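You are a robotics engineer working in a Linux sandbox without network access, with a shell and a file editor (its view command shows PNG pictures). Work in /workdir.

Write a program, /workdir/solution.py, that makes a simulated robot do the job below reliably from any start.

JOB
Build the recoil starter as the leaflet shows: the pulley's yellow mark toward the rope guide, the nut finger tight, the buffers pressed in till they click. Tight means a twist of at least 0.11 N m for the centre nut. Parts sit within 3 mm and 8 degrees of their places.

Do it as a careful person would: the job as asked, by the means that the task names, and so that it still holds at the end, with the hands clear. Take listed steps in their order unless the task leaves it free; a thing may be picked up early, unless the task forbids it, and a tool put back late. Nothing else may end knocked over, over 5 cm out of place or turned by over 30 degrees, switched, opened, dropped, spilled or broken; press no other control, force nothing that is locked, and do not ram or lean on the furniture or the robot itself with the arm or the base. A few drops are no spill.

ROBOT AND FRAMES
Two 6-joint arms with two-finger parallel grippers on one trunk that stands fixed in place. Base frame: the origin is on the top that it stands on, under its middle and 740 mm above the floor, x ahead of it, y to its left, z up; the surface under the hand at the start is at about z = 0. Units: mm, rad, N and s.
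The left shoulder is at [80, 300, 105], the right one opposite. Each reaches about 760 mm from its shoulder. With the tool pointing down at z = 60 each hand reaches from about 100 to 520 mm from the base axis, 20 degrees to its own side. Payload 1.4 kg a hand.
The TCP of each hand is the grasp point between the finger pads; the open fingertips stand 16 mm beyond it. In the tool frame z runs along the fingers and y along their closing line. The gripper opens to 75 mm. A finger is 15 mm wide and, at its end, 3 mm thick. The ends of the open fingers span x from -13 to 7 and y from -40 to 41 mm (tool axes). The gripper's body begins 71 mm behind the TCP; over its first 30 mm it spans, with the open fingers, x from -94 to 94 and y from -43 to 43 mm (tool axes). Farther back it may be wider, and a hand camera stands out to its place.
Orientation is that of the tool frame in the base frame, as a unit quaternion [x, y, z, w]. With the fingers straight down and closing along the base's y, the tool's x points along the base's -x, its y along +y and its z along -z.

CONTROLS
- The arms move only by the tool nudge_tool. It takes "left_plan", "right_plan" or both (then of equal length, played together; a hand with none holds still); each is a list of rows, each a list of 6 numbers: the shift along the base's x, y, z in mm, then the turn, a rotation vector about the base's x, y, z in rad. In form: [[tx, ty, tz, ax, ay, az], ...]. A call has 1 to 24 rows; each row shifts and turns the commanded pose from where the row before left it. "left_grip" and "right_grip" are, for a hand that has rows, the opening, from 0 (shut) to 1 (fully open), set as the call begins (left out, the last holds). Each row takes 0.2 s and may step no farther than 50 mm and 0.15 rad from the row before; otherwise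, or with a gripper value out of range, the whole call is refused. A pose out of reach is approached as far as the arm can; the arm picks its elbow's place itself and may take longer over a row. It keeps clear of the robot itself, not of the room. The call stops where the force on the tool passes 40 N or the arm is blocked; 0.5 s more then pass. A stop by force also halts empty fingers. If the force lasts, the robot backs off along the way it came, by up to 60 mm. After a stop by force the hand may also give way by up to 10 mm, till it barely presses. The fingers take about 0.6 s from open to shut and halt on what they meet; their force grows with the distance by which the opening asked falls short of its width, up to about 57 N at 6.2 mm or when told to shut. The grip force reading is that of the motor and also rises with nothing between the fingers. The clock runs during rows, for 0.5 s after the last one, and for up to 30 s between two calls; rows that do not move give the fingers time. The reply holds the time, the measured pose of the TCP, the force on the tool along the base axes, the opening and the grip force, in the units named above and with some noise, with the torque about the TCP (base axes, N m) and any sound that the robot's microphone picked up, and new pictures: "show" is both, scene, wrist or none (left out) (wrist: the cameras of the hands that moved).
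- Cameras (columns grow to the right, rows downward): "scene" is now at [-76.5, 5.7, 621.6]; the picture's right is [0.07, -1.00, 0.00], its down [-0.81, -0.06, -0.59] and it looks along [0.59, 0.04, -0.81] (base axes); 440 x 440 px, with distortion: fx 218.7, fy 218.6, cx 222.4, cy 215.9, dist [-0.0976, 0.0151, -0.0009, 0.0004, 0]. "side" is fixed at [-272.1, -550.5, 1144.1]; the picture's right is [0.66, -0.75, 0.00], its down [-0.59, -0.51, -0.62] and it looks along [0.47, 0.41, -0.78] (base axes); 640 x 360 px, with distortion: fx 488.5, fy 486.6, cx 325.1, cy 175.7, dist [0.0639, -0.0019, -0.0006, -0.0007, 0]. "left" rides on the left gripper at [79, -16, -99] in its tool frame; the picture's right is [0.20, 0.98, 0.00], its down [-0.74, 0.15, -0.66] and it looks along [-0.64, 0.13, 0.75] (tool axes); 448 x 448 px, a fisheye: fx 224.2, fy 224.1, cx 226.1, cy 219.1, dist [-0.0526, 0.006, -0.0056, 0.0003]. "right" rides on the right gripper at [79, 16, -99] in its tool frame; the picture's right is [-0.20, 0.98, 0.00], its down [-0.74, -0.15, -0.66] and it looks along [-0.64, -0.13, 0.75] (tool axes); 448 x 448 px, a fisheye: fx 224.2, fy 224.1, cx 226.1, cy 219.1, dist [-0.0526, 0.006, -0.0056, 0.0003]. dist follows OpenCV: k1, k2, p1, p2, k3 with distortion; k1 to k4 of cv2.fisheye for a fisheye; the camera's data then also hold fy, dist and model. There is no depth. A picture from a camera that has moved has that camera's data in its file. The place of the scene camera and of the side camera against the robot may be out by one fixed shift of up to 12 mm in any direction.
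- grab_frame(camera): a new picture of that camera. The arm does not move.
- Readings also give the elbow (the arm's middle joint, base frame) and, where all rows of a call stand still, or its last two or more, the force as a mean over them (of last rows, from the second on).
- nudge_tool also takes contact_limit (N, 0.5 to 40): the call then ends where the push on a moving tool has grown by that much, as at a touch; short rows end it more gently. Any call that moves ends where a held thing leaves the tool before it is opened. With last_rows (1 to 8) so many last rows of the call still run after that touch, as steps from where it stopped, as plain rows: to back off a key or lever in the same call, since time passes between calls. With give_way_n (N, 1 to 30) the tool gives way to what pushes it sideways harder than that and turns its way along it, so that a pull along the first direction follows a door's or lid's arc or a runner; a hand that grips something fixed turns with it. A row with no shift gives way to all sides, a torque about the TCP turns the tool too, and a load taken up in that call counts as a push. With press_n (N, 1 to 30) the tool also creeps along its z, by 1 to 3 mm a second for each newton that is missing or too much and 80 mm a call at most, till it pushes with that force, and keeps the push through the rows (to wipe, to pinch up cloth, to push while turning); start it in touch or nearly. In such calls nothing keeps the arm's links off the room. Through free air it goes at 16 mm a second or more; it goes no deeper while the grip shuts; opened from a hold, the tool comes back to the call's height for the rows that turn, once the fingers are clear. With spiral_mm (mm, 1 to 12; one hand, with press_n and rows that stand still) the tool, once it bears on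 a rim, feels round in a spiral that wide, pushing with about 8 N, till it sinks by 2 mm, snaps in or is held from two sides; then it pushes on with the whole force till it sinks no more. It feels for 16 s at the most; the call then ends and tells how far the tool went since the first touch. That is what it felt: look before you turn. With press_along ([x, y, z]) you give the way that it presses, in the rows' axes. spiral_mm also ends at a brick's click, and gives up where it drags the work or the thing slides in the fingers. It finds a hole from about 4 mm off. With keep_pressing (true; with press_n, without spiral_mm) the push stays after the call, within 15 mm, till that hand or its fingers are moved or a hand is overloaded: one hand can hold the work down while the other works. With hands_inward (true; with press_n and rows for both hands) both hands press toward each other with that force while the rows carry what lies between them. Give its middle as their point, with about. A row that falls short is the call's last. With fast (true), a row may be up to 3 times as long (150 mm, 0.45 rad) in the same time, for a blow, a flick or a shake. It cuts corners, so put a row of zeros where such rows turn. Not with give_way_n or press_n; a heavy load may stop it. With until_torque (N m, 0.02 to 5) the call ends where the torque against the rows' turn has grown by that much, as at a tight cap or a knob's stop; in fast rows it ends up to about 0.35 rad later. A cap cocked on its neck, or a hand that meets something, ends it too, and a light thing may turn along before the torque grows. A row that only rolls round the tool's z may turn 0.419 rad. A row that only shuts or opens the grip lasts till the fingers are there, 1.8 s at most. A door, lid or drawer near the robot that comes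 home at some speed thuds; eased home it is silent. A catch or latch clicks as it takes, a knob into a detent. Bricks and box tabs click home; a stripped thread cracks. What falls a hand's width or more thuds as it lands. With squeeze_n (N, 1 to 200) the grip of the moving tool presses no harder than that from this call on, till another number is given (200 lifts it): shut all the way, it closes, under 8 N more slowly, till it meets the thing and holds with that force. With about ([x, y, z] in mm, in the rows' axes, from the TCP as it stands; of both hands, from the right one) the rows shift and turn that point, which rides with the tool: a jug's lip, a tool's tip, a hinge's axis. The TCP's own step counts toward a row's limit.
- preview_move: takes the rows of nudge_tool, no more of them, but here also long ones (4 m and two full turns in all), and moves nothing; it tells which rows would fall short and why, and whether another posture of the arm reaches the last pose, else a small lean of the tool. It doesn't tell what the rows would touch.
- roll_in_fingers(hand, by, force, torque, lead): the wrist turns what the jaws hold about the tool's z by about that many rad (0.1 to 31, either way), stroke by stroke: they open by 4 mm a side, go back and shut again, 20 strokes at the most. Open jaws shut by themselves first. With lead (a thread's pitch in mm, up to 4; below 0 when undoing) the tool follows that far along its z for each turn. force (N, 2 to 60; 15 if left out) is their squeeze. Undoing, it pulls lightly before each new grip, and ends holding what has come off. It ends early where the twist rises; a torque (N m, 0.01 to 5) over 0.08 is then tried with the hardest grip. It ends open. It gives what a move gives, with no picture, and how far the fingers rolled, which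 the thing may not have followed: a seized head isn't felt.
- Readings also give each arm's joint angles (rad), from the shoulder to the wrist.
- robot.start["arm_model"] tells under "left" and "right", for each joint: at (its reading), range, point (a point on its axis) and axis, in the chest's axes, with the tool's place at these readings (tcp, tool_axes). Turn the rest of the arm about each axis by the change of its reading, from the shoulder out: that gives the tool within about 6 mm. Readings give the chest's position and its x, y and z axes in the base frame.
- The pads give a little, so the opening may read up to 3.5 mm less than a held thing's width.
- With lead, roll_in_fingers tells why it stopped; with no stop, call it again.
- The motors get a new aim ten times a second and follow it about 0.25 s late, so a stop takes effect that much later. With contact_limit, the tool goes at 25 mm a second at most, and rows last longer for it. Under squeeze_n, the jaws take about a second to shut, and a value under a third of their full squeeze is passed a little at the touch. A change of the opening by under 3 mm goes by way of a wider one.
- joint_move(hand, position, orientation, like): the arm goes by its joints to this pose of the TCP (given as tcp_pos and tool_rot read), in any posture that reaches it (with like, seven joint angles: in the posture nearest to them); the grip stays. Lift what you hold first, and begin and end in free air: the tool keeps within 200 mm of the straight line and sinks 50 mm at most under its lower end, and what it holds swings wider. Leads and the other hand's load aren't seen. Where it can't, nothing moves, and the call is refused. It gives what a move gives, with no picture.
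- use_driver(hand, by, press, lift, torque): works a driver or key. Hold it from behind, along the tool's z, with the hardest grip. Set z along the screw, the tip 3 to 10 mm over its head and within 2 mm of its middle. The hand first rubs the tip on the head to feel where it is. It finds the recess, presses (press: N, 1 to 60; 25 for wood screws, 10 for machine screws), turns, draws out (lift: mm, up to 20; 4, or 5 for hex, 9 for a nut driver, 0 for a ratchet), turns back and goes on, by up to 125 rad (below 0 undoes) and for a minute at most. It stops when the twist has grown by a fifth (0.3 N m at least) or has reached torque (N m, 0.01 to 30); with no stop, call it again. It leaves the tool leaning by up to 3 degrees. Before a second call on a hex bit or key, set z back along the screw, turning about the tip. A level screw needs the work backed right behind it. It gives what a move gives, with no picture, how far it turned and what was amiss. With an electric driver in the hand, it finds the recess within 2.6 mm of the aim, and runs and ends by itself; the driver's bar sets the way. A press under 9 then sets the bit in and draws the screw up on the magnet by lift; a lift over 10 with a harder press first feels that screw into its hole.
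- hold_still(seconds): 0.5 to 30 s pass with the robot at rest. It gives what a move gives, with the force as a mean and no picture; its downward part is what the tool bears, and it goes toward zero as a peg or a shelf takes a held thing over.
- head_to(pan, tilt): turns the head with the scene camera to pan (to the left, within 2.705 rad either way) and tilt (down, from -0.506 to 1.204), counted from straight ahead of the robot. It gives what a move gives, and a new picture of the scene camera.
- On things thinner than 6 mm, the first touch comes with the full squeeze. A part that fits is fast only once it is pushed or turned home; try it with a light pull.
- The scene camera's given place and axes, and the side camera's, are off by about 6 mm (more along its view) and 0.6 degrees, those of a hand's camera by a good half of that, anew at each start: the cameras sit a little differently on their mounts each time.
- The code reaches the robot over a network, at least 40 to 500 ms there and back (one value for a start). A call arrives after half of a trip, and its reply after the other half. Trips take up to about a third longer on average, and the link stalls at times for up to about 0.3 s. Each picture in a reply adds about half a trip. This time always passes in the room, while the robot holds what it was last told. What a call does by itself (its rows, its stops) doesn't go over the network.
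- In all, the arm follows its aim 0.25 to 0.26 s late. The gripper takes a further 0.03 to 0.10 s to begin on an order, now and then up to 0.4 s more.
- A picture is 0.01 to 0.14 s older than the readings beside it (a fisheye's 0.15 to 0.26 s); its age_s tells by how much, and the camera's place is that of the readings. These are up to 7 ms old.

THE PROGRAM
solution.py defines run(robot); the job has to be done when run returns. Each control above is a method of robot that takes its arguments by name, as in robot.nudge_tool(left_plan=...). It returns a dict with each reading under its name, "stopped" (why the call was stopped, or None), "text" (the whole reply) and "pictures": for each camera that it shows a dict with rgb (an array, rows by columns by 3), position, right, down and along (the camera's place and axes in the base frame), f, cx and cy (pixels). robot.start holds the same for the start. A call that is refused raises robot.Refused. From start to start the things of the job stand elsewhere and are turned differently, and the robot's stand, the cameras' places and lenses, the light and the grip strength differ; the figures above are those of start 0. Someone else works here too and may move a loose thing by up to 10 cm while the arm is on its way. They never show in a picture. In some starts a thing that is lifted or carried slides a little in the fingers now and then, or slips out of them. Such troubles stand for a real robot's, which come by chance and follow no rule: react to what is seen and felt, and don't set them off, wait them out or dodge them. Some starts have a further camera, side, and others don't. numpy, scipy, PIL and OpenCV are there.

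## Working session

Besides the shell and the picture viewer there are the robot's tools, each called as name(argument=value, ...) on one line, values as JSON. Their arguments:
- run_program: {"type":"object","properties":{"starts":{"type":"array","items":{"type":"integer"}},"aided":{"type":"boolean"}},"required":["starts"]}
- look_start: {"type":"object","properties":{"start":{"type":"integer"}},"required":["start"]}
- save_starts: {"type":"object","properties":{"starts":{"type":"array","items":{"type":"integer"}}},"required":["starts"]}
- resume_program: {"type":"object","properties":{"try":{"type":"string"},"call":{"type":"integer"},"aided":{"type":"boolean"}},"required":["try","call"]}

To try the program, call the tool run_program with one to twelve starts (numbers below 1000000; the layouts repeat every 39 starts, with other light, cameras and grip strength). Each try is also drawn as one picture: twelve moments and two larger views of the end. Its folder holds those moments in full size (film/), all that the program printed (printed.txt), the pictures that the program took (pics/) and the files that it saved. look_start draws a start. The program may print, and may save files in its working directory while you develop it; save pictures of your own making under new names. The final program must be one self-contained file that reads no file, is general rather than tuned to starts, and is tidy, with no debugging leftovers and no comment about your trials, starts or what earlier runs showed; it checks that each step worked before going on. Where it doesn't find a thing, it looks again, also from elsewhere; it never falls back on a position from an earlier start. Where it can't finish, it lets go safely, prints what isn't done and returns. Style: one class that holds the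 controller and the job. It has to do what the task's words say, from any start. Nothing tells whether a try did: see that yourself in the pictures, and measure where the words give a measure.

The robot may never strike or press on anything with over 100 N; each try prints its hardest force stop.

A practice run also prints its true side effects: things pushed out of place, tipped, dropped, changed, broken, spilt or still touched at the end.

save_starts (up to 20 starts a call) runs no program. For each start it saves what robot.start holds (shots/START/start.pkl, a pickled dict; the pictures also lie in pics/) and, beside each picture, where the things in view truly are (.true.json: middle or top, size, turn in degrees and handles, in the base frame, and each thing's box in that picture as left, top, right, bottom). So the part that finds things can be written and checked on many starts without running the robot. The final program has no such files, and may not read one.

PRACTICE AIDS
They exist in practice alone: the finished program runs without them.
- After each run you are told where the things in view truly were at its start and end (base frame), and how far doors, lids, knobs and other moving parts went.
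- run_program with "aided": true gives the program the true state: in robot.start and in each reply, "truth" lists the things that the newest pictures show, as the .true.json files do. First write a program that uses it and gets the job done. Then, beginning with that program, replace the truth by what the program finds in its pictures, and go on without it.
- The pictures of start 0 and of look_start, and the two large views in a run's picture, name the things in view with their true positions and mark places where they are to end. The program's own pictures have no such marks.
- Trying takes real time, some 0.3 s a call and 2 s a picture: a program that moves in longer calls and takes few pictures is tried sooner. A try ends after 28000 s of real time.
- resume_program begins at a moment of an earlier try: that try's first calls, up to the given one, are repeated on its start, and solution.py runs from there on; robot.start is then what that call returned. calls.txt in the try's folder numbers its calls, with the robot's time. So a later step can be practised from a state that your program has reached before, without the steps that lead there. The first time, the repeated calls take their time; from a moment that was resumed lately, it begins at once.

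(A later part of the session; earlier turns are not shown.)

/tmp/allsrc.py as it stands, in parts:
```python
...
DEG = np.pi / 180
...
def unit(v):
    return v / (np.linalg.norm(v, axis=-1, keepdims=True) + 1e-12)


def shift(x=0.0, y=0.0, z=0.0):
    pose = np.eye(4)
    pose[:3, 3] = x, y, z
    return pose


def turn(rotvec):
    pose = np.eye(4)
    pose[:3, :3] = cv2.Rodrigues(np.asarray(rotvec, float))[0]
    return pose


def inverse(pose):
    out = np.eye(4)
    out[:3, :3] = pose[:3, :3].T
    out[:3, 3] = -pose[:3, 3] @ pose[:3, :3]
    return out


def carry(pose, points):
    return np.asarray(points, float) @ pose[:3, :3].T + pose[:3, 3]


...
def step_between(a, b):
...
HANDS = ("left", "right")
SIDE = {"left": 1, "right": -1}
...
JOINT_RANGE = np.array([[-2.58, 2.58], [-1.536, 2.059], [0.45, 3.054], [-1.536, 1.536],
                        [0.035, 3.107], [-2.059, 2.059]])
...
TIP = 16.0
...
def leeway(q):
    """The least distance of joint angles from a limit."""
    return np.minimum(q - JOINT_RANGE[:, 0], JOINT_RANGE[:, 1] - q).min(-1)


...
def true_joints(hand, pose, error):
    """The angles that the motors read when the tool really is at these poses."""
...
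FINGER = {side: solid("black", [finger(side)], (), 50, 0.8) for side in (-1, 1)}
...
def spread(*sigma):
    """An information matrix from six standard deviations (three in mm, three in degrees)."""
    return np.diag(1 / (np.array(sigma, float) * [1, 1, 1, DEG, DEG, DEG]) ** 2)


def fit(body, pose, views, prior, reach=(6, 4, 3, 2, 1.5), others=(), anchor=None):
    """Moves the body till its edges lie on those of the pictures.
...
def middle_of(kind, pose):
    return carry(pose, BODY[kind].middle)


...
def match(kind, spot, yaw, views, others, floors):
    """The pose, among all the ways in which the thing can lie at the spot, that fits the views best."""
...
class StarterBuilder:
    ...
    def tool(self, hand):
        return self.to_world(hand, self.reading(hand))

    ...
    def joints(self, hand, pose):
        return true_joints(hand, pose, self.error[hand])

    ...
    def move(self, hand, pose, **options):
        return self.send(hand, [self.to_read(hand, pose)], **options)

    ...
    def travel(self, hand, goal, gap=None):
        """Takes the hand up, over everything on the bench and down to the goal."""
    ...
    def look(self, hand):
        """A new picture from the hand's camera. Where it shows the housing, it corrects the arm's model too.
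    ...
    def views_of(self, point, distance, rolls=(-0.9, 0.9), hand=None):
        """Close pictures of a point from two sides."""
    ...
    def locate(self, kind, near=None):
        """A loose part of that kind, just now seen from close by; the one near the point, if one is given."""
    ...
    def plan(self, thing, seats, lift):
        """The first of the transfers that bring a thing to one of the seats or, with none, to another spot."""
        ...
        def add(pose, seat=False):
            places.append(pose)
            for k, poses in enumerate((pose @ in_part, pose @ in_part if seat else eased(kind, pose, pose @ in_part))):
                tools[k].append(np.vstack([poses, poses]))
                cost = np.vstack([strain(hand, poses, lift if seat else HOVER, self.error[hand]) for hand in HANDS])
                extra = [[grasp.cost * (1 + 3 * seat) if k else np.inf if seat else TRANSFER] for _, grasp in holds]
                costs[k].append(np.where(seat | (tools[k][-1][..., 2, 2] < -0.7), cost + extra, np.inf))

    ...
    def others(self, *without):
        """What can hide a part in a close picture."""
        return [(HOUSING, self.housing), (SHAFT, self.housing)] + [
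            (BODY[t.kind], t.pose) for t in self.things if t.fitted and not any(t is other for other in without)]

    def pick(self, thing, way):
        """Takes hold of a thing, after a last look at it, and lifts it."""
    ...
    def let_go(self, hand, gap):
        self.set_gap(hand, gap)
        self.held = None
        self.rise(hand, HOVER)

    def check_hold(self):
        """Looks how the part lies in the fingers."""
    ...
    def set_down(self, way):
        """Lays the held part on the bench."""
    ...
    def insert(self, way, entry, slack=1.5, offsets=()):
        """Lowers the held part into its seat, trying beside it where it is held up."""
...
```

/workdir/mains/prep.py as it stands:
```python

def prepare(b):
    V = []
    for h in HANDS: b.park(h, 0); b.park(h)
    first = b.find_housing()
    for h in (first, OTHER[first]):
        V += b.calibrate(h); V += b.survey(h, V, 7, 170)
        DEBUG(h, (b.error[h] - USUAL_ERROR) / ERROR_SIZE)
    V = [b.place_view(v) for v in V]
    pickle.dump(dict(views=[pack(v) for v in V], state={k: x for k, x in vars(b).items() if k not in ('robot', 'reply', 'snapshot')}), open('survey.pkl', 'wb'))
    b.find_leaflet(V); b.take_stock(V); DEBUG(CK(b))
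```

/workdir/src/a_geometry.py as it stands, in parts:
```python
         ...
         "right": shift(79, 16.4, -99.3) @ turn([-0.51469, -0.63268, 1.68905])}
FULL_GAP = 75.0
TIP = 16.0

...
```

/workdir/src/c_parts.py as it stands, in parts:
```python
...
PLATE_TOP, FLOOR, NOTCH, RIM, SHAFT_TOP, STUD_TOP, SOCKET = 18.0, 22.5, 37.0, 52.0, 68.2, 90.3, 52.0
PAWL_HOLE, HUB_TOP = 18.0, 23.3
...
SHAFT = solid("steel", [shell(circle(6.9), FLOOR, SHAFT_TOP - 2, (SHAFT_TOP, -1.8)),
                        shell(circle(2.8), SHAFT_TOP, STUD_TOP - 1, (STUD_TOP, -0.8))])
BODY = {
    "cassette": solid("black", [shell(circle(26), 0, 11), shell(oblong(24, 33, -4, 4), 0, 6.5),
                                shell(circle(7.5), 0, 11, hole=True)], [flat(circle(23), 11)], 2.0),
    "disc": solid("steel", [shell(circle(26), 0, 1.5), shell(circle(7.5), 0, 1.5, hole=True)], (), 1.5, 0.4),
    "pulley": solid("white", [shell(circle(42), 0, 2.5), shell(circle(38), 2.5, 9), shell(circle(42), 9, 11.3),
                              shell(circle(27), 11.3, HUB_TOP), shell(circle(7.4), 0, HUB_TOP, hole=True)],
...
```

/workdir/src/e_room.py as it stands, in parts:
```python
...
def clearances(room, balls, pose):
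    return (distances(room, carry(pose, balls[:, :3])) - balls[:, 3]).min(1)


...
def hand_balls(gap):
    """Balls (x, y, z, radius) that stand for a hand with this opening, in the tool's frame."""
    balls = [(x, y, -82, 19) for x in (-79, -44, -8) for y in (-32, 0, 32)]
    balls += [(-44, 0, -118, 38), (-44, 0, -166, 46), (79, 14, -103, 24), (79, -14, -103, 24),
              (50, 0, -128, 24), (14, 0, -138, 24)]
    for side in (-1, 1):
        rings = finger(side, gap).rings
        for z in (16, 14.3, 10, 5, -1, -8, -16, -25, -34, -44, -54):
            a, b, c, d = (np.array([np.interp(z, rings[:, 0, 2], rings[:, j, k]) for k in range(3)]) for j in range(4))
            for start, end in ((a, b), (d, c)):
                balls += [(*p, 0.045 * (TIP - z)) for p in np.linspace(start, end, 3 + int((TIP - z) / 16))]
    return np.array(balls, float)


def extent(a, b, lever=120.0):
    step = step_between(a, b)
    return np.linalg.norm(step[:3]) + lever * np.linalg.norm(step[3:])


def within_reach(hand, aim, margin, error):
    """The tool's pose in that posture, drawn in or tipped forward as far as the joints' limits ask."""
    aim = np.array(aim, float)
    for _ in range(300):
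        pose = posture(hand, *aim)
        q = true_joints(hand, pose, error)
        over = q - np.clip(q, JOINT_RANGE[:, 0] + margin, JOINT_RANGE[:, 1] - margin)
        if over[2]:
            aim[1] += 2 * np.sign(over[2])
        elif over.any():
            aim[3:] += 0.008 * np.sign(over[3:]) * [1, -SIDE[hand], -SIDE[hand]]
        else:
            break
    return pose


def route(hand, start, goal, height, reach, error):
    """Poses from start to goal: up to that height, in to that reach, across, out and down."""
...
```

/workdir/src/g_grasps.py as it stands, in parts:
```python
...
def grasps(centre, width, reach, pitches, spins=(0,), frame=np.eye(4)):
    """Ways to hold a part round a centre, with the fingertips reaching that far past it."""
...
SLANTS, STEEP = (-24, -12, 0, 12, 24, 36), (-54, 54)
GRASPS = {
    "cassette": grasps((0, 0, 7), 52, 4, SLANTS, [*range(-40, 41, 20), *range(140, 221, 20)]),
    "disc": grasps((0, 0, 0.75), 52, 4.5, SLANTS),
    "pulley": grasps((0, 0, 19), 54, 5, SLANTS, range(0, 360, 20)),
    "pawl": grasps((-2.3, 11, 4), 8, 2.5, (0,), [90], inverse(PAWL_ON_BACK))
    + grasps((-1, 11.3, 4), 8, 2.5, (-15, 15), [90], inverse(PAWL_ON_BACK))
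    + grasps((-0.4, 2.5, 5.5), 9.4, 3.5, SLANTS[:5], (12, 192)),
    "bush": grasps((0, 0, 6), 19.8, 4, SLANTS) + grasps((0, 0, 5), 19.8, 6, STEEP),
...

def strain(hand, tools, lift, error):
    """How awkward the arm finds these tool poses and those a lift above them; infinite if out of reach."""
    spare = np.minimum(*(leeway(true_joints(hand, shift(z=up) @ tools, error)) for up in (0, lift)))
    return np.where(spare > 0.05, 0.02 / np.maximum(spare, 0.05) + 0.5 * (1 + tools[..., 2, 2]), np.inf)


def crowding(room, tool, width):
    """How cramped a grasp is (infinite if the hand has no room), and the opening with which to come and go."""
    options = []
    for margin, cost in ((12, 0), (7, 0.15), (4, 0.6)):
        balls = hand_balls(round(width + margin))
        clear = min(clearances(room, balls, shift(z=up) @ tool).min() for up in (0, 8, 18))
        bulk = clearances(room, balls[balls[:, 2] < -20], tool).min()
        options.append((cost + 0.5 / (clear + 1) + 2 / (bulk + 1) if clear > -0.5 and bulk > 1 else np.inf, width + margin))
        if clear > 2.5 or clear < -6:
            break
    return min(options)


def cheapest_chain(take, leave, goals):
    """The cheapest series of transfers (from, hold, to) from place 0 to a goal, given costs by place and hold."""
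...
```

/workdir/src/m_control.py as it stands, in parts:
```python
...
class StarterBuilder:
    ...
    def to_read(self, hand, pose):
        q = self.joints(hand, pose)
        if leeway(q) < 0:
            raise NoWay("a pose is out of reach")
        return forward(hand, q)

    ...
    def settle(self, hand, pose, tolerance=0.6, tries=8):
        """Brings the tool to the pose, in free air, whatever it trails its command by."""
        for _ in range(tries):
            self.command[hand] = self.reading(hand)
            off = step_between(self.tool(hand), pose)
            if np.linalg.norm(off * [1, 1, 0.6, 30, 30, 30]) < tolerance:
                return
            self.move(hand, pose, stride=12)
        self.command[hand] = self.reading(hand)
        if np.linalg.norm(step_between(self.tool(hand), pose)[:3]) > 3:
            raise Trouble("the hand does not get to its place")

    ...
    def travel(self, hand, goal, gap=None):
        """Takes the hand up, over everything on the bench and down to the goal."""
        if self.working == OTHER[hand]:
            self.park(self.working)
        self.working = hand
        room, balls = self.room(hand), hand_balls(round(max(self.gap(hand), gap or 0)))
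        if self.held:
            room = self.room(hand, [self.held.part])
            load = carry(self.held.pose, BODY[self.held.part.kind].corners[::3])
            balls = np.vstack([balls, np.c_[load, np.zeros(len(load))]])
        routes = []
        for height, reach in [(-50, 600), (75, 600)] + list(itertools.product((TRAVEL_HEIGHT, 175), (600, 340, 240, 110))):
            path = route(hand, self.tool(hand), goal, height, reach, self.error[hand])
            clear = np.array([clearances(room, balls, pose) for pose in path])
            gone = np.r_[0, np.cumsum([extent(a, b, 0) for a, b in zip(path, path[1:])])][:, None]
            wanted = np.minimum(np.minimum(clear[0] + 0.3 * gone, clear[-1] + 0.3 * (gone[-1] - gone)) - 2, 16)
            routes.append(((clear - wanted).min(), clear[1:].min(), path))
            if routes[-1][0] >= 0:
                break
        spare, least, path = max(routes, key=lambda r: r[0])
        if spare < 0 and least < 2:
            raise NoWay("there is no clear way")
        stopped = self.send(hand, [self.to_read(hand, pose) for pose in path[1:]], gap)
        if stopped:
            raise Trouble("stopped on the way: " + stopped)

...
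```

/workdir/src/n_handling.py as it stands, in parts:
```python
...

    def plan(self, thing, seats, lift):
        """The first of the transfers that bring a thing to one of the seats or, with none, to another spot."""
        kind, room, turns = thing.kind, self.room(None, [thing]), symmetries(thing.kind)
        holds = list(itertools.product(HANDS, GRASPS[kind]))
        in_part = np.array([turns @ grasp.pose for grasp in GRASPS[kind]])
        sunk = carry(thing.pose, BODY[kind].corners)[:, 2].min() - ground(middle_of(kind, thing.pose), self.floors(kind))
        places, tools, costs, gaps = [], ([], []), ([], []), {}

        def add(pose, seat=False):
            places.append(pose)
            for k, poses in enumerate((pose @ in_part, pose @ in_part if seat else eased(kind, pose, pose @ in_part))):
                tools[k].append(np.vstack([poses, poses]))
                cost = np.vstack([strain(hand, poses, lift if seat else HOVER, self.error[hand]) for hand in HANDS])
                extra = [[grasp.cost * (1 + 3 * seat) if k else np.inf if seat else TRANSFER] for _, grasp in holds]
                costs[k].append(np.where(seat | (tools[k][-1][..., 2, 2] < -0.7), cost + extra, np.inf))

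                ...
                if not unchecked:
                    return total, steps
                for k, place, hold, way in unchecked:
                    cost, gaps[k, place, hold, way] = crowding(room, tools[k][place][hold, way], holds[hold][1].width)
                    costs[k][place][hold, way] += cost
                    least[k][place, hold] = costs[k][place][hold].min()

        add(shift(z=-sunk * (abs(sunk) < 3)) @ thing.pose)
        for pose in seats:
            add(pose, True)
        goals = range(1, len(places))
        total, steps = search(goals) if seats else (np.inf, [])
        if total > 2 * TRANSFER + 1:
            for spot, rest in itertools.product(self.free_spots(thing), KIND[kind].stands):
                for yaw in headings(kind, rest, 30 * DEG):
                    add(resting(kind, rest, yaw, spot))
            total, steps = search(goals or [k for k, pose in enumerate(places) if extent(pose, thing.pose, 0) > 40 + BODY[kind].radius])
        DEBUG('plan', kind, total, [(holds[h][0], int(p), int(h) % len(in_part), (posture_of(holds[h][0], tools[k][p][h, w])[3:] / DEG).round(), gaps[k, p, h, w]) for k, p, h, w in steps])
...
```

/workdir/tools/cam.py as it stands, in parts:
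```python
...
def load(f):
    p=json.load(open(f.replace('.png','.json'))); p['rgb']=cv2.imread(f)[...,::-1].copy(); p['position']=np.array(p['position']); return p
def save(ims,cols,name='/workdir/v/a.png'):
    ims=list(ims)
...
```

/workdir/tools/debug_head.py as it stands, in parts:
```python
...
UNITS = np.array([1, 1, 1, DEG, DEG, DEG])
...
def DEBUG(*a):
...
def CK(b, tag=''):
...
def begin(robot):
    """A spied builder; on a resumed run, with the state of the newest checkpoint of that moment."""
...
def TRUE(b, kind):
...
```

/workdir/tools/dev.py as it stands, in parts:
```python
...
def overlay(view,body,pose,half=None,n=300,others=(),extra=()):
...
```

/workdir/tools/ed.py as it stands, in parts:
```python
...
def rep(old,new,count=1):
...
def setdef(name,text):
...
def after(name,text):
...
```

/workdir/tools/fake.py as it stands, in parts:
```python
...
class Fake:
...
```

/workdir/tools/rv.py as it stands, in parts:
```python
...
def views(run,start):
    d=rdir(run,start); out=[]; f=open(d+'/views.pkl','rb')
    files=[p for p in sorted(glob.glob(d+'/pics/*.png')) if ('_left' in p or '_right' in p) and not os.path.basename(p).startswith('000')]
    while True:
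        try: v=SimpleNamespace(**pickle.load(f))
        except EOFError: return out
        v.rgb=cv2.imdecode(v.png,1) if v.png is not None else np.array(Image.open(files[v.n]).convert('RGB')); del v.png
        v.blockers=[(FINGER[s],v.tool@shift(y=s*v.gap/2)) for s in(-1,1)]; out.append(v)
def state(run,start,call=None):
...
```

```bash
cd /workdir; cat > /tmp/t.py <<'E'
from rv import *
b=state(14,0); b.held=None
pulley=next(t for t in b.things if t.kind=='pulley')
holes=[pulley.pose @ turn(a * Z) @ shift(PAWL_HOLE, 0, HUB_TOP) for a in (0, np.pi)]
V=views(14,0)[-2:]
thing=[t for t in b.things if t.kind=='pawl'][0]
hole=holes[0]; print(hole[:3,3])
room=b.room(None,[thing])
for a in (-73,2):
  pose=hole@turn(a*DEG*Z)
  for g in GRASPS['pawl'][3:]:
    T=pose@g.pose
    c=clearances(room,hand_balls(13),T)
    print(a,crowding(room,T,g.width),c.min().round(1),room.blocks[c.argmin()],[strain(h,T,20,b.error[h]).round(2) for h in HANDS])
f=max((fit(BODY['pawl'], hole @ turn(a * DEG * Z), V, spread(1, 1, 2, 5, 5, 15), others=b.others(thing)) for a in range(0, 360, 20)), key=lambda f: f.score)
save([overlay(v,BODY['pawl'],f.pose,half=50,n=500,extra=[(BODY['pulley'],pulley.pose),(SHAFT,b.housing)]) for v in V],2)
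print([ [ (t['centre'],t['yaw']) for t in v.truth if t['name']=='rope pulley'] for v in views(14,0)])
E
./py /tmp/t.py
```

```text
[354.29  18.54  58.36]
-73 (np.float64(0.6037535882011732), 16.4) 1.0 [    0.       0.      11.65    27.      27.      11.65    27.   10000.  ] [np.float64(0.11), np.float64(inf)]
-73 (np.float64(0.7453682905670216), 16.4) 1.2 [    0.      0.     34.1     7.      7.     34.1     7.  10000. ] [np.float64(0.1), np.float64(inf)]
-73 (np.float64(1.1062298530298373), 13.4) 0.6 [    0.       0.      45.15     3.       3.      45.15     3.   10000.  ] [np.float64(0.15), np.float64(inf)]
-73 (np.float64(1.08775699943284), 13.4) 0.8 [    0.       0.      45.15     3.       3.      45.15     3.   10000.  ] [np.float64(inf), np.float64(inf)]
-73 (np.float64(1.1603458729232312), 13.4) 0.4 [    0.      0.     34.1     7.      7.     34.1     7.  10000. ] [np.float64(inf), np.float64(inf)]
-73 (np.float64(1.0442856347227172), 13.4) 1.0 [    0.       0.      11.65    27.      27.      11.65    27.   10000.  ] [np.float64(inf), np.float64(inf)]
-73 (np.float64(1.2116385990370022), 13.4) 0.2 [    0.       0.      45.15     3.       3.      45.15     3.   10000.  ] [np.float64(inf), np.float64(inf)]
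-73 (np.float64(1.052138759690032), 13.4) 1.0 [    0.      0.     34.1     7.      7.     34.1     7.  10000. ] [np.float64(0.3), np.float64(inf)]
-73 (np.float64(0.879274166149838), 16.4) 1.2 [    0.       0.      45.15     3.       3.      45.15     3.   10000.  ] [np.float64(0.13), np.float64(0.08)]
-73 (np.float64(0.6290387593646006), 16.4) 1.3 [    0.       0.      11.65    27.      27.      11.65    27.   10000.  ] [np.float64(0.13), np.float64(0.08)]
2 (inf, 13.4) -0.5 [   20.     14.     13.      1.8     1.8    13.      1.8 10000. ] [np.float64(inf), np.float64(0.21)]
2 (np.float64(1.0002050694372877), 13.4) 0.7 [   20.     14.     13.      1.8     1.8    13.      1.8 10000. ] [np.float64(inf), np.float64(0.34)]
2 (np.float64(1.0218518200539233), 13.4) 0.8 [   20.     14.     13.      1.8     1.8    13.      1.8 10000. ] [np.float64(inf), np.float64(inf)]
2 (np.float64(0.36428601527661386), 21.4) 1.7 [   20.     14.     13.      1.8     1.8    13.      1.8 10000. ] [np.float64(0.08), np.float64(inf)]
2 (np.float64(0.42211459458967227), 21.4) 1.3 [    0.       0.      11.65    27.      27.      11.65    27.   10000.  ] [np.float64(0.08), np.float64(inf)]
2 (np.float64(0.453948587509179), 21.4) -1.7 [    0.      0.     34.1     7.      7.     34.1     7.  10000. ] [np.float64(inf), np.float64(inf)]
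2 (np.float64(0.3778652153192313), 21.4) 0.5 [    0.      0.     34.1     7.      7.     34.1     7.  10000. ] [np.float64(inf), np.float64(inf)]
2 (np.float64(1.060389473132838), 13.4) 0.8 [   20.     14.     13.      1.8     1.8    13.      1.8 10000. ] [np.float64(inf), np.float64(inf)]
2 (np.float64(1.004637528270568), 16.4) 0.6 [   20.     14.     13.      1.8     1.8    13.      1.8 10000. ] [np.float64(inf), np.float64(0.13)]
2 (inf, 13.4) -0.6 [   20.     14.     13.      1.8     1.8    13.      1.8 10000. ] [np.float64(inf), np.float64(0.1)]
[[([340.0, 40.0, 48.0], -90.0)], [([340.0, 40.0, 48.0], -90.0)], [([340.0, 40.0, 48.0], -90.0)], [([340.0, 40.0, 48.0], -90.0)], [([340.0, 40.0, 48.0], -90.0)], [([340.0, 40.0, 48.0], -90.0)], [([340.0, 40.0, 48.0], -90.0)], [([340.0, 40.0, 48.0], -90.0)], [([340.0, 40.0, 48.0], -91.0)], [([340.0, 40.0, 48.0], -91.0)], [([340.0, 40.0, 48.0], -91.0)], [([340.0, 40.0, 48.0], -91.0)], [([340.0, 40.0, 48.0], -91.0)]]
```

View /workdir/v/a.png

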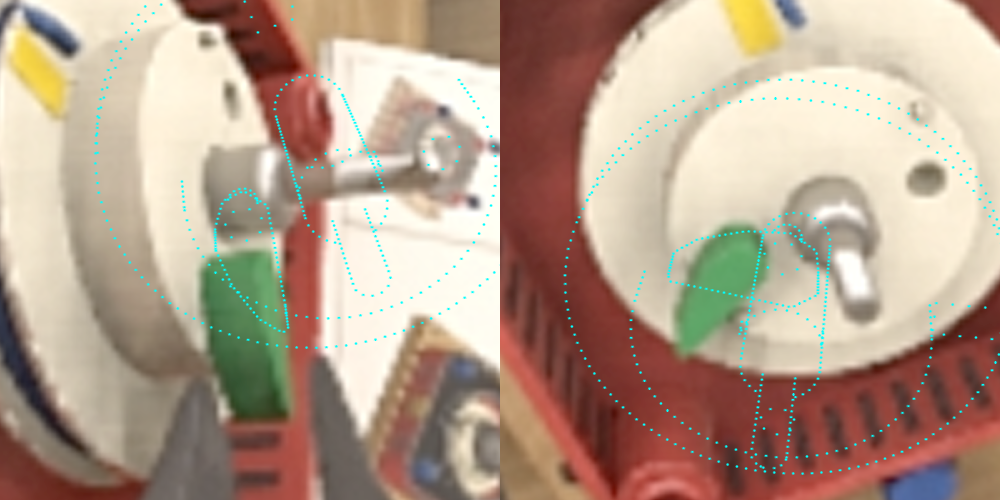

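```bash
cd /workdir; ls runs/014_start0/pics | head -30 | tr '\n' ' '; cat > /tmp/e.py <<'E'
from ed import *
after('within_reach','''
def tipped(hand, pose, error):
    """The pose, tipped about the fingertips as far as the wrist's pitch limit asks."""
    for _ in range(12):
        q = true_joints(hand, pose, error)
        over = q[3] - PITCH_LIMIT
        if over < 0.002:
            break
        tips = shift(*carry(pose, (TIP - 4) * Z))
        pose = tips @ turn(-0.45 * over * carry(turn(-SIDE[hand] * q[0] * Z), Y)) @ inverse(tips) @ pose
    return pose
''')
rep("FULL_GAP = 75.0\n","PITCH_LIMIT = JOINT_RANGE[3, 1] - 0.03\nFULL_GAP = 75.0\n")
setdef('strain','''
def strain(hand, tools, lift, error):
    """How awkward the arm finds these tool poses and those a lift above them; infinite if out of reach."""
    q = np.array([true_joints(hand, shift(z=up) @ tools, error) for up in (0, lift)])
    over = np.maximum(q[..., 3] - PITCH_LIMIT, 0)
    q[..., 3] = np.minimum(q[..., 3], PITCH_LIMIT - 0.05)
    spare = leeway(q).min(0)
    cost = 0.02 / np.maximum(spare, 0.05) + 0.5 * (1 + tools[..., 2, 2]) + 10 * over[0] + 4 * over[1]
    return np.where((spare > 0.05) & (over[0] < 0.16) & (over[1] < 0.28), cost, np.inf)
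''')
rep("        q = self.joints(hand, pose)\n        if leeway","        q = self.joints(hand, tipped(hand, pose, self.error[hand]))\n        if leeway")
rep('''whatever it trails its command by."""\n''','''whatever it trails its command by."""\n        pose = tipped(hand, pose, self.error[hand])\n''')
rep("            path = route(hand, self.tool(hand), goal, height","            path = route(hand, self.tool(hand), tipped(hand, goal, self.error[hand]), height")
rep("grasps((-0.4, 2.5, 5.5), 9.4, 3.5, SLANTS[:5], (12, 192))","grasps((-0.1, 3, 6), 9.5, 3.2, SLANTS[:5], (8.4, 188.4))")
rep("def plan(self, thing, seats, lift):","def plan(self, thing, seats, lift, penalties=itertools.repeat(0)):")
rep("def add(pose, seat=False):","def add(pose, seat=False, penalty=0):")
rep("cost + extra, np.inf))","cost + extra + penalty, np.inf))")
rep("        for pose in seats:\n            add(pose, True)","        for pose, penalty in zip(seats, penalties):\n            add(pose, True, penalty)")
E
./py /tmp/e.py
python3 - <<'E'
s=open('/workdir/tools/rv.py').read()
s=s.replace("and not os.path.basename(p).startswith('000')]","and not os.path.basename(p).startswith('000')]\n    first=os.path.basename(files[0])[:4]\n    if os.path.exists(d+'/pics/'+first+'scene.png') and os.path.basename(files[1])[:4]==first: files=files[2:]")
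s=s.replace("sorted(glob.glob(d+'/pics/*.png'))","sorted(glob.glob(d+'/pics/*.png'),key=lambda p:int(os.path.basename(p).split('_')[0]))")
open('/workdir/tools/rv.py','w').write(s)
E
cat > mains/t3.py <<'E'
RING = [(r * np.cos(a), r * np.sin(a), 0) for r in (1.5, 3) for a in np.arange(6) * np.pi / 3]
def fetch(b, kind, seats, lift, **k):
    near = None
    while True:
        thing = b.locate(kind, near)
        way = b.plan(thing, seats, lift, **k)
        b.pick(thing, way)
        if way.seated: return thing, way
        b.set_down(way); near = middle_of(kind, thing.pose)
def report(b, thing, hand):
    v = b.look(hand); f = fit(BODY[thing.kind], thing.pose, [v], spread(.5, .5, 3, 1, 1, 5), others=b.others(thing))
    DEBUG('placed', thing.kind, f.score, step_between(thing.pose, f.pose) / UNITS, TRUE(b, thing.kind), TRUE(b, 'pulley')); DEBUG(CK(b))
def done(b, kind): return [t for t in b.things if t.kind == kind and t.fitted]
def pawls(b):
    pulley = done(b, 'pulley')[0]
    holes = [pulley.pose @ turn(a * Z) @ shift(PAWL_HOLE, 0, HUB_TOP) for a in (0, np.pi)]
    holes = [h for h in holes if not any(extent(h, t.pose, 0) < 5 for t in done(b, 'pawl'))]
    while holes:
        lean = turn(8.4 * DEG * Z) @ turn(-13 * DEG * Y) @ turn(-8.4 * DEG * Z)
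        A = range(50, 150, 12)
        seats = [h @ turn(-a * DEG * Z) @ shift(z=0.5) @ lean @ shift(z=6.5) for h in holes for a in A]
        thing, way = fetch(b, 'pawl', seats, 20, penalties=[a / 40 - 1.2 for h in holes for a in A])
        hole = holes.pop(int(np.argmin([extent(h, way.target, 0) for h in holes])))
        b.travel(way.hand, shift(z=60) @ way.target @ inverse(b.held.pose)); b.check_hold()
        goal = b.insert(way, 3, -0.5, RING)
        here = b.tool(way.hand); b.move(way.hand, shift(z=1.5) @ here, gap=13, rest=3); b.held = None
        back = unit((way.target[:3, 1] - 0.1 * here[:3, 2]) * [1, 1, 0])
        b.move(way.hand, shift(*22 * back + 2 * Z) @ here, stride=5)
        b.move(way.hand, shift(*22 * back - 20 * here[:3, 2] + 25 * Z) @ here)
        V = b.views_of(hole[:3, 3], 65)
        f = max((fit(BODY['pawl'], hole @ turn(a * DEG * Z), V, spread(.5, .5, 2, 2, 2, 15), others=b.others(thing)) for a in range(0, 360, 20)), key=lambda f: f.score)
        DEBUG('in hole', f.score, step_between(hole, f.pose) / UNITS, 'aimed', step_between(hole, way.target)[5] / DEG, TRUE(b, 'pawl')); thing.pose, thing.score = f.pose, f.score
        way = b.plan(thing, [hole @ turn(2 * DEG * Z)], 20); b.pick(thing, way); goal = b.insert(way, 9, 2, RING)
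        b.move(way.hand, goal); b.let_go(way.hand, way.gaps[1]); thing.pose, thing.fitted = hole, True
        report(b, thing, way.hand)
def plain(b, kind, seats, entry):
    thing, way = fetch(b, kind, [b.housing @ s for s in seats], entry + 8)
    goal = b.insert(way, entry, 2.5, RING)
    b.move(way.hand, goal); b.let_go(way.hand, way.gaps[1]); thing.pose, thing.fitted = way.target, True
    report(b, thing, way.hand)
def run(robot):
    R, b, resumed = begin(robot); b.calibrated = resumed
    try:
        pawls(b)
        if not done(b, 'bush'): plain(b, 'bush', [shift(z=58.3)], STUD_TOP - 58.3)
        if not done(b, 'retainer'): plain(b, 'retainer', [shift(z=SHAFT_TOP)], STUD_TOP - SHAFT_TOP)
        thing, way = fetch(b, 'nut', [b.housing @ shift(z=STUD_TOP - 3) @ turn(a * DEG * Z) for a in (0, 20, 40)], 12)
        b.way = way; DEBUG(CK(b))
        goal = b.insert(way, 3, 10, RING); b.look(way.hand); DEBUG(TRUE(b, 'nut')); DEBUG(CK(b))
    except Exception: print(traceback.format_exc()[-400:])
E
CK="12:0:170 12:1:199 12:6:183" ./build mains/prep.py mains/t3.py
```

```text
204_left.json 204_left.png 206_left.json 206_left.png 208_left.json 208_left.png 214_right.json 214_right.png 228_right.json 228_right.png 231_right.json 231_right.png 235_right.json 235_right.png 241_right.json 241_right.png 243_right.json 243_right.png 251_right.json 251_right.png 253_right.json 253_right.png 255_right.json 255_right.png 258_right.json 258_right.png 260_right.json 260_right.png 1638 solution.py
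```

resume_program(try="012_start0", call=170, aided=true)

```text
start 0: the program ran to its end; ended at 450 s after 43 calls; force stops 0; side effects: none; picture: runs/015_start0/film.png
truly, at the start (base frame, mm): spring cassette middle [176.0, 130.0, 6.0], turned -106.0 degrees; spring cover disc middle [292.0, 203.0, 19.0], turned -60.0 degrees; rope pulley middle [407.0, 304.0, 13.0], turned 180.0 degrees; pawl middle [208.0, 5.0, 4.0], turned -99.0 degrees; pawl middle [173.0, -7.0, 4.0], turned 96.0 degrees; friction bush middle [490.0, 20.0, 5.0], turned 124.0 degrees; pawl retainer middle [290.0, 344.0, 6.0], turned 61.0 degrees; rope guide middle [432.0, 173.0, 9.0], turned -143.0 degrees; air baffle middle [439.0, -154.0, 8.0], turned -81.0 degrees; centre nut middle [380.0, -323.0, 6.0], turned -130.0 degrees; corner buffer middle [443.0, 36.0, 11.0], turned 110.0 degrees; corner buffer middle [359.0, -116.0, 9.0], turned -29.0 degrees; corner buffer middle [508.0, 82.0, 11.0], turned 66.0 degrees; corner buffer middle [433.0, -21.0, 11.0], turned 104.0 degrees; shim board middle [292.0, 203.0, 9.0], turned -60.0 degrees; starter parts board middle [249.0, -227.0, 12.0], turned -95.0 degrees
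truly, at the end (base frame, mm): rope pulley middle [340.0, 40.0, 48.0], turned -90.0 degrees; pawl middle [346.0, 18.0, 58.0], turned -138.0 degrees; pawl middle [173.0, -7.0, 4.0], turned 96.0 degrees; friction bush middle [490.0, 20.0, 5.0], turned 124.0 degrees; pawl retainer middle [290.0, 344.0, 6.0], turned 61.0 degrees; rope guide middle [432.0, 173.0, 9.0], turned -143.0 degrees; air baffle middle [439.0, -154.0, 8.0], turned -81.0 degrees; centre nut middle [380.0, -323.0, 6.0], turned -130.0 degrees; corner buffer middle [443.0, 36.0, 11.0], turned 110.0 degrees; corner buffer middle [359.0, -116.0, 9.0], turned -29.0 degrees; corner buffer middle [508.0, 82.0, 11.0], turned 66.0 degrees; corner buffer middle [433.0, -21.0, 11.0], turned 104.0 degrees; cylinder barrel middle [255.0, -428.0, 30.0], turned -90.0 degrees; shim board middle [292.0, 203.0, 9.0], turned -60.0 degrees; new piston middle [250.0, -520.0, 18.0], turned -90.0 degrees; piston pin middle [245.0, -592.0, 16.0], turned -90.0 degrees
ert(way, 9, 2, RING)
                                                         ~~~~~~^^^^^^^^^^^^
  File "solution.py", line 1460, in pick
    self.settle(hand, thing.pose @ way.grasp, 0.7, 3)
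    ~~~~~~~~~~~^^^^^^^^^^^^^^^^^^^^^^^^^^^^^^^^^^^^^^
  File "solution.py", line 1077, in settle
    raise Trouble("the hand does not get to its place")
<run_path>.Trouble: the hand does not get to its place
```

```bash
cd /workdir; ./lg 15 0 170 | grep -v 'lower\|hover\|CK'
```

```text
[c170] resumed 357.70
[c174] located pawl 0.65 [221.33 1.76 4.27] tilt 90.12 [([208.0, 5.0, 4.0], -99.0, 90), ([173.0, -7.0, 4.0], 96.0, 90)]
[c174] plan pawl 5.42 [('right', 0, 1, ([-14., -4., 13.]), 20), ('right', 1, 1, ([ 75., 35., -84.]), 15)]
[c186] gripped 7.80 38.90 [-0.14 0.69 0.03 0.03 -0. -0.04]
[c190] in hand 0.59 64 [-0.53 0.14 -0.03 -0.12 -0.05 0.28] gap 7.80
[c192] in hand 0.54 64 [ 0.15 0.01 0.07 -0.05 -0.1 0.11] gap 7.80
[c195] insert pawl (0, 0, 0) -3.93
[c202] in hole 0.72 [ -0.66 0.23 0.46 0. -0.39 -48.64] aimed -49.83 [([346.0, 18.0, 58.0], -138.0, 0), ([173.0, -7.0, 4.0], 96.0, 90)]
[c202] plan pawl 4.93 [('left', 0, 5, ([ 0., 0., -81.]), 21.5), ('left', 1, 5, ([ 0., -0., -33.]), 21.5)]
```

```bash
cd /workdir; ./lg 15 0 202; grep -v 'joint\|elbow\|chest\|head\|right_' runs/015_start0/raw.txt | tail -45 | tr '\n' ' ' | sed 's/# /\n/g' | cut -c1-420
cat > /tmp/t.py <<'E'
from rv import *
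b=state(12,0,170)
pulley=next(t for t in b.things if t.kind=='pulley')
hole=pulley.pose @ shift(PAWL_HOLE, 0, HUB_TOP)
V=views(15,0)[-3:]
room=b.room(None); pose=hole@turn(-48.6*DEG*Z); T=pose@GRASPS['pawl'][5].pose
for g in (13,16,21):
    c=clearances(room,hand_balls(g),T); print(g,c.min(),room.blocks[c.argmin()])
save([overlay(v,BODY['pawl'],pose,half=50,n=400,extra=[(BODY['pulley'],pulley.pose),(SHAFT,b.housing)]) for v in V],3)
E
./py /tmp/t.py
```

```text
[c202] in hole 0.72 [ -0.66 0.23 0.46 0. -0.39 -48.64] aimed -49.83 [([346.0, 18.0, 58.0], -138.0, 0), ([173.0, -7.0, 4.0], 96.0, 90)]
[c202] plan pawl 4.93 [('left', 0, 5, ([ 0., 0., -81.]), 21.5), ('left', 1, 5, ([ 0., -0., -33.]), 21.5)]
[c207] hover 0.70 73 [ 0.84 0.41 -0.05 0.01 0. -0.57]
left_tool_rot: [0.902, 0.431, 0.002, -0.036] left_wrist_force: [0.1, -0.8, 0.4] left_torque: [-0.01, 0.03, 0.0] left_finger_gap: 21.1 left_grip_force: 0.1 
209 nudge_tool {'left_plan': ([-1.28, -0.11, -0.1, -0.0, -0.0, -0.0], 2)} time_s: 445.6 left_tcp_pos: [350.7, 34.6, 88.1] left_tool_rot: [0.903, 0.428, 0.004, -0.036] left_wrist_force: [0.8, -1.0, -0.1] left_torque: [0.02, 0.0, 0.01] left_finger_gap: 21.1 left_grip_force: 0.0 
210 nudge_tool {'left_plan': ([-0.48, -0.61, 1.8, -0.0, -0.0, 0.0], 2)} time_s: 446.7 left_tcp_pos: [349.8, 33.8, 89.2] left_tool_rot: [0.903, 0.428, 0.005, -0.032] left_wrist_force: [1.4, -0.7, -0.2] left_torque: [0.01, 0.01, 0.0] left_finger_gap: 21.1 left_grip_force: 0.0 
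211 nudge_tool {'left_plan': ([0.35, 0.09, -9.3, 0.0, 0.0, 0.0], 2)} time_s: 447.8 left_tcp_pos: [350.2, 34.1, 85.2] left_tool_rot: [0.903, 0.428, 0.005, -0.032] left_wrist_force: [1.2, -1.1, 2.7] left_torque: [0.01, 0.04, 0.0] left_finger_gap: 21.1 left_grip_force: 0.4 
212 nudge_tool {'left_plan': ([-0.05, -0.21, -5.3, 0.0, 0.0, 0.0], 2)} time_s: 448.9 left_tcp_pos: [350.7, 34.2, 84.8] left_tool_rot: [0.903, 0.428, 0.008, -0.033] left_wrist_force: [-0.2, -0.7, 4.5] left_torque: [0.07, 0.05, 0.0] left_finger_gap: 21.1 left_grip_force: 0.3 
213 nudge_tool {'left_plan': ([-0.55, -0.31, -4.9, -0.0, 0.01, 0.0], 2)} time_s: 450.0 left_tcp_pos: [350.6, 34.2, 84.7] left_tool_rot: [0.903, 0.428, 0.008, -0.03] left_wrist_force: [-0.3, -1.1, 6.1] left_torque: [0.02, 0.04, 0.0] left_finger_gap: 21.1 left_grip_force: 0.0 
13 1.0989210250827042 [    0.      0.     34.1     7.      7.     34.1     7.  10000. ]
16 0.3730102349156188 [    0.      0.     34.1     7.      7.     34.1     7.  10000. ]
21 -0.2668900357502557 [    0.      0.     34.1     7.      7.     34.1     7.  10000. ]
```

View /workdir/v/a.png

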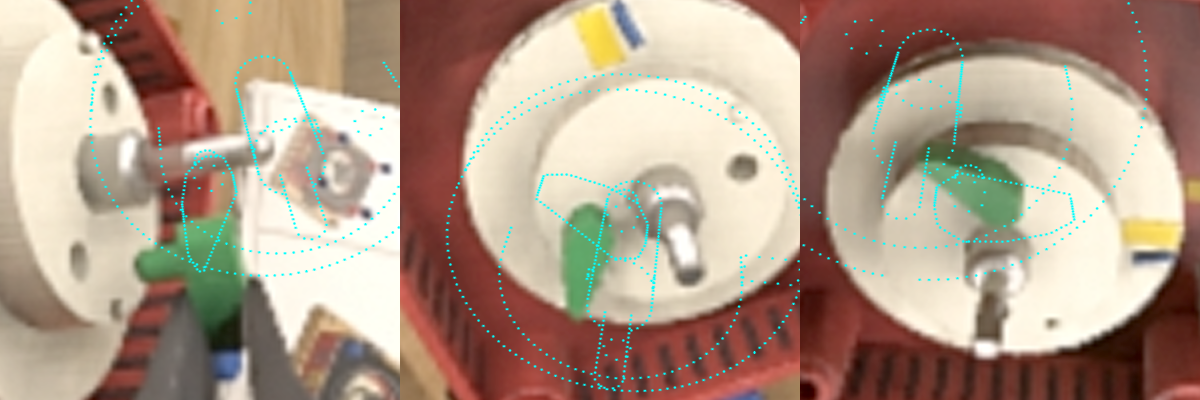

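```bash
cd /workdir; cat > /tmp/e.py <<'E'
from ed import *
setdef('crowding','''
def crowding(room, tool, width):
    """How cramped a grasp is (infinite if the hand has no room), and the opening with which to come and go."""
    options = []
    for margin in (12, 8, 5):
        balls = hand_balls(round(width + margin))
        clear = min(clearances(room, balls, shift(z=up) @ tool).min() for up in (1.5, 8, 18))
        bulk = clearances(room, balls[balls[:, 2] < -20], tool).min()
        cost = 3 / margin + 1 / min(clear, 4) + 2 / (bulk + 1) - 0.5
        options.append((cost if clear > 0.3 and bulk > 1 else np.inf, width + margin))
        if clear > 4 or clear < -5:
            break
    return min(options)
''')
rep("np.linspace(start, end, 3 + int((TIP - z) / 16))","np.linspace(start, end, 4 + int((TIP - z) / 16))")
rep("    + grasps((-0.1, 3, 6), 9.5, 3.2, SLANTS[:5], (8.4, 188.4)),","    + [g for y in (3, 5.5) for g in grasps((0.35 - 0.148 * y, y, 6), 9.5, 3.2, SLANTS[:5], (8.4, 188.4))],")
E
./py /tmp/e.py
cat > tools/rv.py <<'E'
from dev import *
from PIL import Image
def rdir(run,start): return '/workdir/runs/%03d_start%d'%(run,start)
def views(run,start,lo=0,hi=10**9):
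    d=rdir(run,start); out=[]; f=open(d+'/views.pkl','rb')
    files=sorted([p for p in glob.glob(d+'/pics/*.png') if '_left' in p or '_right' in p],key=lambda p:int(os.path.basename(p).split('_')[0]))
    while True:
        try: out.append(SimpleNamespace(**pickle.load(f)))
        except EOFError: break
    files=files[len(files)-len(out):]; out=[v for v in out if lo<=v.call<=hi]
    for v in out:
        v.rgb=np.array(Image.open(files[v.n]).convert('RGB')); del v.png
        v.blockers=[(FINGER[s],v.tool@shift(y=s*v.gap/2)) for s in(-1,1)]
    return out
def state(run,start,call=None):
    fs=sorted(glob.glob(rdir(run,start)+'/ck_*'),key=lambda p:int(p.split('ck_')[1].split('_')[0]))
    if call is not None: fs=[p for p in fs if int(p.split('ck_')[1].split('_')[0])<=call] or fs[:1]
    from fake import Fake
    b=StarterBuilder(Fake(start%39)); vars(b).update(pickle.load(open(fs[-1],'rb'))['state']); return b
E
CK="12:0:170 12:1:199 12:6:183" ./build mains/prep.py mains/t3.py
```

```text
1639 solution.py
```

resume_program(try="012_start0", call=170, aided=true)

```text
start 0: the program ran to its end; ended at 455 s after 46 calls; force stops 0; side effects: recoil pawl0 is still touched; picture: runs/016_start0/film.png
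truly, at the start (base frame, mm): spring cassette middle [176.0, 130.0, 6.0], turned -106.0 degrees; spring cover disc middle [292.0, 203.0, 19.0], turned -60.0 degrees; rope pulley middle [407.0, 304.0, 13.0], turned 180.0 degrees; pawl middle [208.0, 5.0, 4.0], turned -99.0 degrees; pawl middle [173.0, -7.0, 4.0], turned 96.0 degrees; friction bush middle [490.0, 20.0, 5.0], turned 124.0 degrees; pawl retainer middle [290.0, 344.0, 6.0], turned 61.0 degrees; rope guide middle [432.0, 173.0, 9.0], turned -143.0 degrees; air baffle middle [439.0, -154.0, 8.0], turned -81.0 degrees; centre nut middle [380.0, -323.0, 6.0], turned -130.0 degrees; corner buffer middle [443.0, 36.0, 11.0], turned 110.0 degrees; corner buffer middle [359.0, -116.0, 9.0], turned -29.0 degrees; corner buffer middle [508.0, 82.0, 11.0], turned 66.0 degrees; corner buffer middle [433.0, -21.0, 11.0], turned 104.0 degrees; shim board middle [292.0, 203.0, 9.0], turned -60.0 degrees; starter parts board middle [249.0, -227.0, 12.0], turned -95.0 degrees
truly, at the end (base frame, mm): rope pulley middle [340.0, 40.0, 48.0], turned -90.0 degrees; pawl middle [345.0, 18.0, 58.0], turned -139.0 degrees; pawl middle [173.0, -7.0, 4.0], turned 96.0 degrees; friction bush middle [490.0, 20.0, 5.0], turned 124.0 degrees; pawl retainer middle [290.0, 344.0, 6.0], turned 61.0 degrees; rope guide middle [432.0, 173.0, 9.0], turned -143.0 degrees; air baffle middle [439.0, -154.0, 8.0], turned -81.0 degrees; centre nut middle [380.0, -323.0, 6.0], turned -130.0 degrees; corner buffer middle [443.0, 36.0, 11.0], turned 110.0 degrees; corner buffer middle [359.0, -116.0, 9.0], turned -29.0 degrees; corner buffer middle [508.0, 82.0, 11.0], turned 66.0 degrees; corner buffer middle [433.0, -21.0, 11.0], turned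 104.0 degrees; cylinder barrel middle [255.0, -428.0, 30.0], turned -90.0 degrees; shim board middle [292.0, 203.0, 9.0], turned -60.0 degrees; new piston middle [250.0, -520.0, 18.0], turned -90.0 degrees; piston pin middle [245.0, -592.0, 16.0], turned -90.0 degrees
ert(way, 9, 2, RING)
                                                         ~~~~~~^^^^^^^^^^^^
  File "solution.py", line 1461, in pick
    self.settle(hand, thing.pose @ way.grasp, 0.7, 3)
    ~~~~~~~~~~~^^^^^^^^^^^^^^^^^^^^^^^^^^^^^^^^^^^^^^
  File "solution.py", line 1078, in settle
    raise Trouble("the hand does not get to its place")
<run_path>.Trouble: the hand does not get to its place
```

```bash
cd /workdir; ./lg 16 0 200 | grep -v 'lower\|hover'
```

```text
[c205] in hole 0.72 [ -0.59 0.05 0.05 0.68 -0.84 -50.57] aimed -49.77 [([345.0, 18.0, 58.0], -139.0, 0), ([173.0, -7.0, 4.0], 96.0, 90)]
[c205] plan pawl 4.64 [('left', 0, 15, ([ 0., 1., -82.]), 14.5), ('left', 1, 15, ([ 0., -0., -33.]), 21.5)]
```

```bash
cd /workdir; ./lg 16 0 205; cat > rw <<'E'
#!/bin/bash
# ./rw RUN START hand from to
python3 - "$@" <<'P'
import sys,re
r,s,h,a,b=sys.argv[1:6]
for blk in open('/workdir/runs/%03d_start%s/raw.txt'%(int(r),s)).read().split('# ')[1:]:
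    L=blk.strip().split('\n'); n=int(L[0].split()[0])
    if int(a)<=n<=int(b):
        o='right' if h=='left' else 'left'
        print(' '.join(l for l in L if not re.match(r'(%s_|chest|head|time_s|.*_joint|.*_elbow|.*tool_rot)'%o,l)).replace(h+'_','').replace('nudge_tool ','').replace(', ',',')[:330])
P
E
chmod +x rw; ./rw 16 0 left 210 216
cat > /tmp/t.py <<'E'
from rv import *
b=state(12,0,170)
pulley=next(t for t in b.things if t.kind=='pulley')
hole=pulley.pose @ shift(PAWL_HOLE, 0, HUB_TOP)
V=views(16,0)[-3:]
room=b.room(None); pose=hole@turn(-50*DEG*Z); T=pose@GRASPS['pawl'][15].pose
for g in (14,16,21):
    c=clearances(room,hand_balls(g),T); print(g,c.min(),room.blocks[c.argmin()])
save([overlay(v,BODY['pawl'],pose,half=40,n=400,extra=[(BODY['pulley'],pulley.pose),(SHAFT,b.housing)]) for v in V],3)
E
./py /tmp/t.py
```

```text
[c205] in hole 0.72 [ -0.59 0.05 0.05 0.68 -0.84 -50.57] aimed -49.77 [([345.0, 18.0, 58.0], -139.0, 0), ([173.0, -7.0, 4.0], 96.0, 90)]
[c205] plan pawl 4.64 [('left', 0, 15, ([ 0., 1., -82.]), 14.5), ('left', 1, 15, ([ 0., -0., -33.]), 21.5)]
[c210] hover 0.68 52 [-0.26 0.32 -0.04 0.01 0. 0.32]
210 grab_frame {'camera': 'left'} taken
211 {'plan': ([-2.05,-0.6,-21.3,0.0,-0.01,-0.0],3)} tcp_pos: [351.9,32.2,87.0] wrist_force: [0.5,-0.3,0.6] torque: [0.01,0.02,-0.01] finger_gap: 14.0 grip_force: 0.0 left joints allow a turn about the tool's z of: [0.524,-3.665]
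212 {'plan': ([-0.85,-0.3,2.6,-0.0,-0.0,-0.0],2)} tcp_pos: [350.7,31.3,87.6] wrist_force: [1.1,-0.2,-0.5] torque: [0.0,0.01,0.0] finger_gap: 14.0 grip_force: 0.1 left joints allow a turn about the tool's z of: [0.524,-3.665]
213 {'plan': ([0.35,0.6,2.0,-0.01,-0.0,0.0],2)} tcp_pos: [351.0,31.8,89.5] wrist_force: [-1.0,0.6,-1.5] torque: [-0.01,-0.01,0.0] finger_gap: 14.0 grip_force: 0.1 left joints allow a turn about the tool's z of: [0.524,-3.665]
214 {'plan': ([-0.02,0.0,-9.9,0.0,-0.0,-0.0],2)} tcp_pos: [351.0,31.7,84.3] wrist_force: [0.6,0.5,1.7] torque: [-0.02,0.03,0.0] finger_gap: 14.0 grip_force: 0.2 left joints allow a turn about the tool's z of: [0.524,-3.665]
215 {'plan': ([-0.02,0.1,-4.7,0.01,0.0,-0.0],2)} tcp_pos: [351.0,31.7,84.2] wrist_force: [-0.4,-1.8,2.6] torque: [0.01,0.07,0.02] finger_gap: 14.0 grip_force: 0.3 left joints allow a turn about the tool's z of: [0.524,-3.665]
216 {'plan': ([-0.02,0.1,-4.6,0.01,0.01,0.0],2)} tcp_pos: [351.3,31.9,83.9] wrist_force: [0.5,-1.7,6.6] torque: [-0.01,0.03,0.05] finger_gap: 14.1 grip_force: 0.5 left joints allow a turn about the tool's z of: [0.524,-3.665]
14 1.7362459283470912 [   20.     14.     13.      1.8     1.8    13.      1.8 10000. ]
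16 1.6922809549596969 [    0.      0.     34.1     7.      7.     34.1     7.  10000. ]
21 0.2636488367902232 [    0.      0.     34.1     7.      7.     34.1     7.  10000. ]
```

View /workdir/v/a.png

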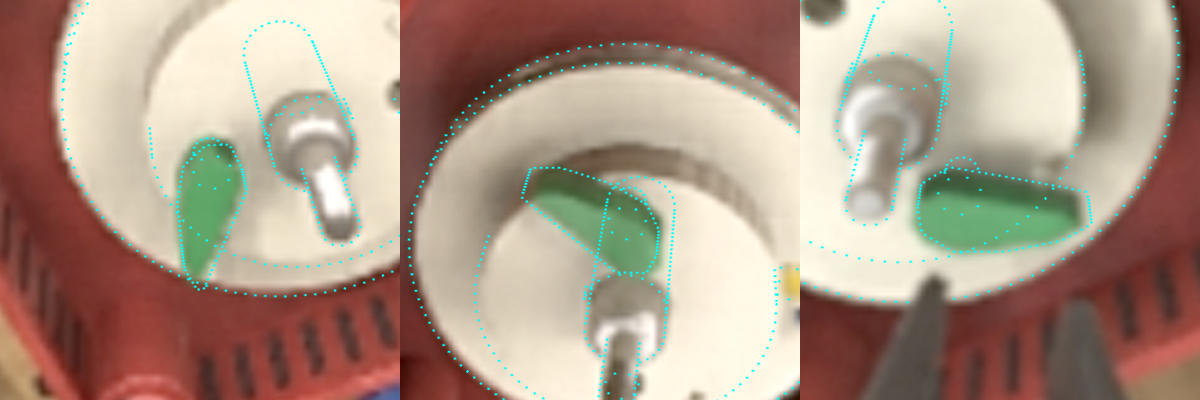

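```bash
cd /workdir; sed -i 's/(8.4, 188.4))\]/(98.4, 278.4))]/' src/g_grasps.py; CK="12:0:170 12:1:199 12:6:183" ./build mains/prep.py mains/t3.py
```

```text
1639 solution.py
```

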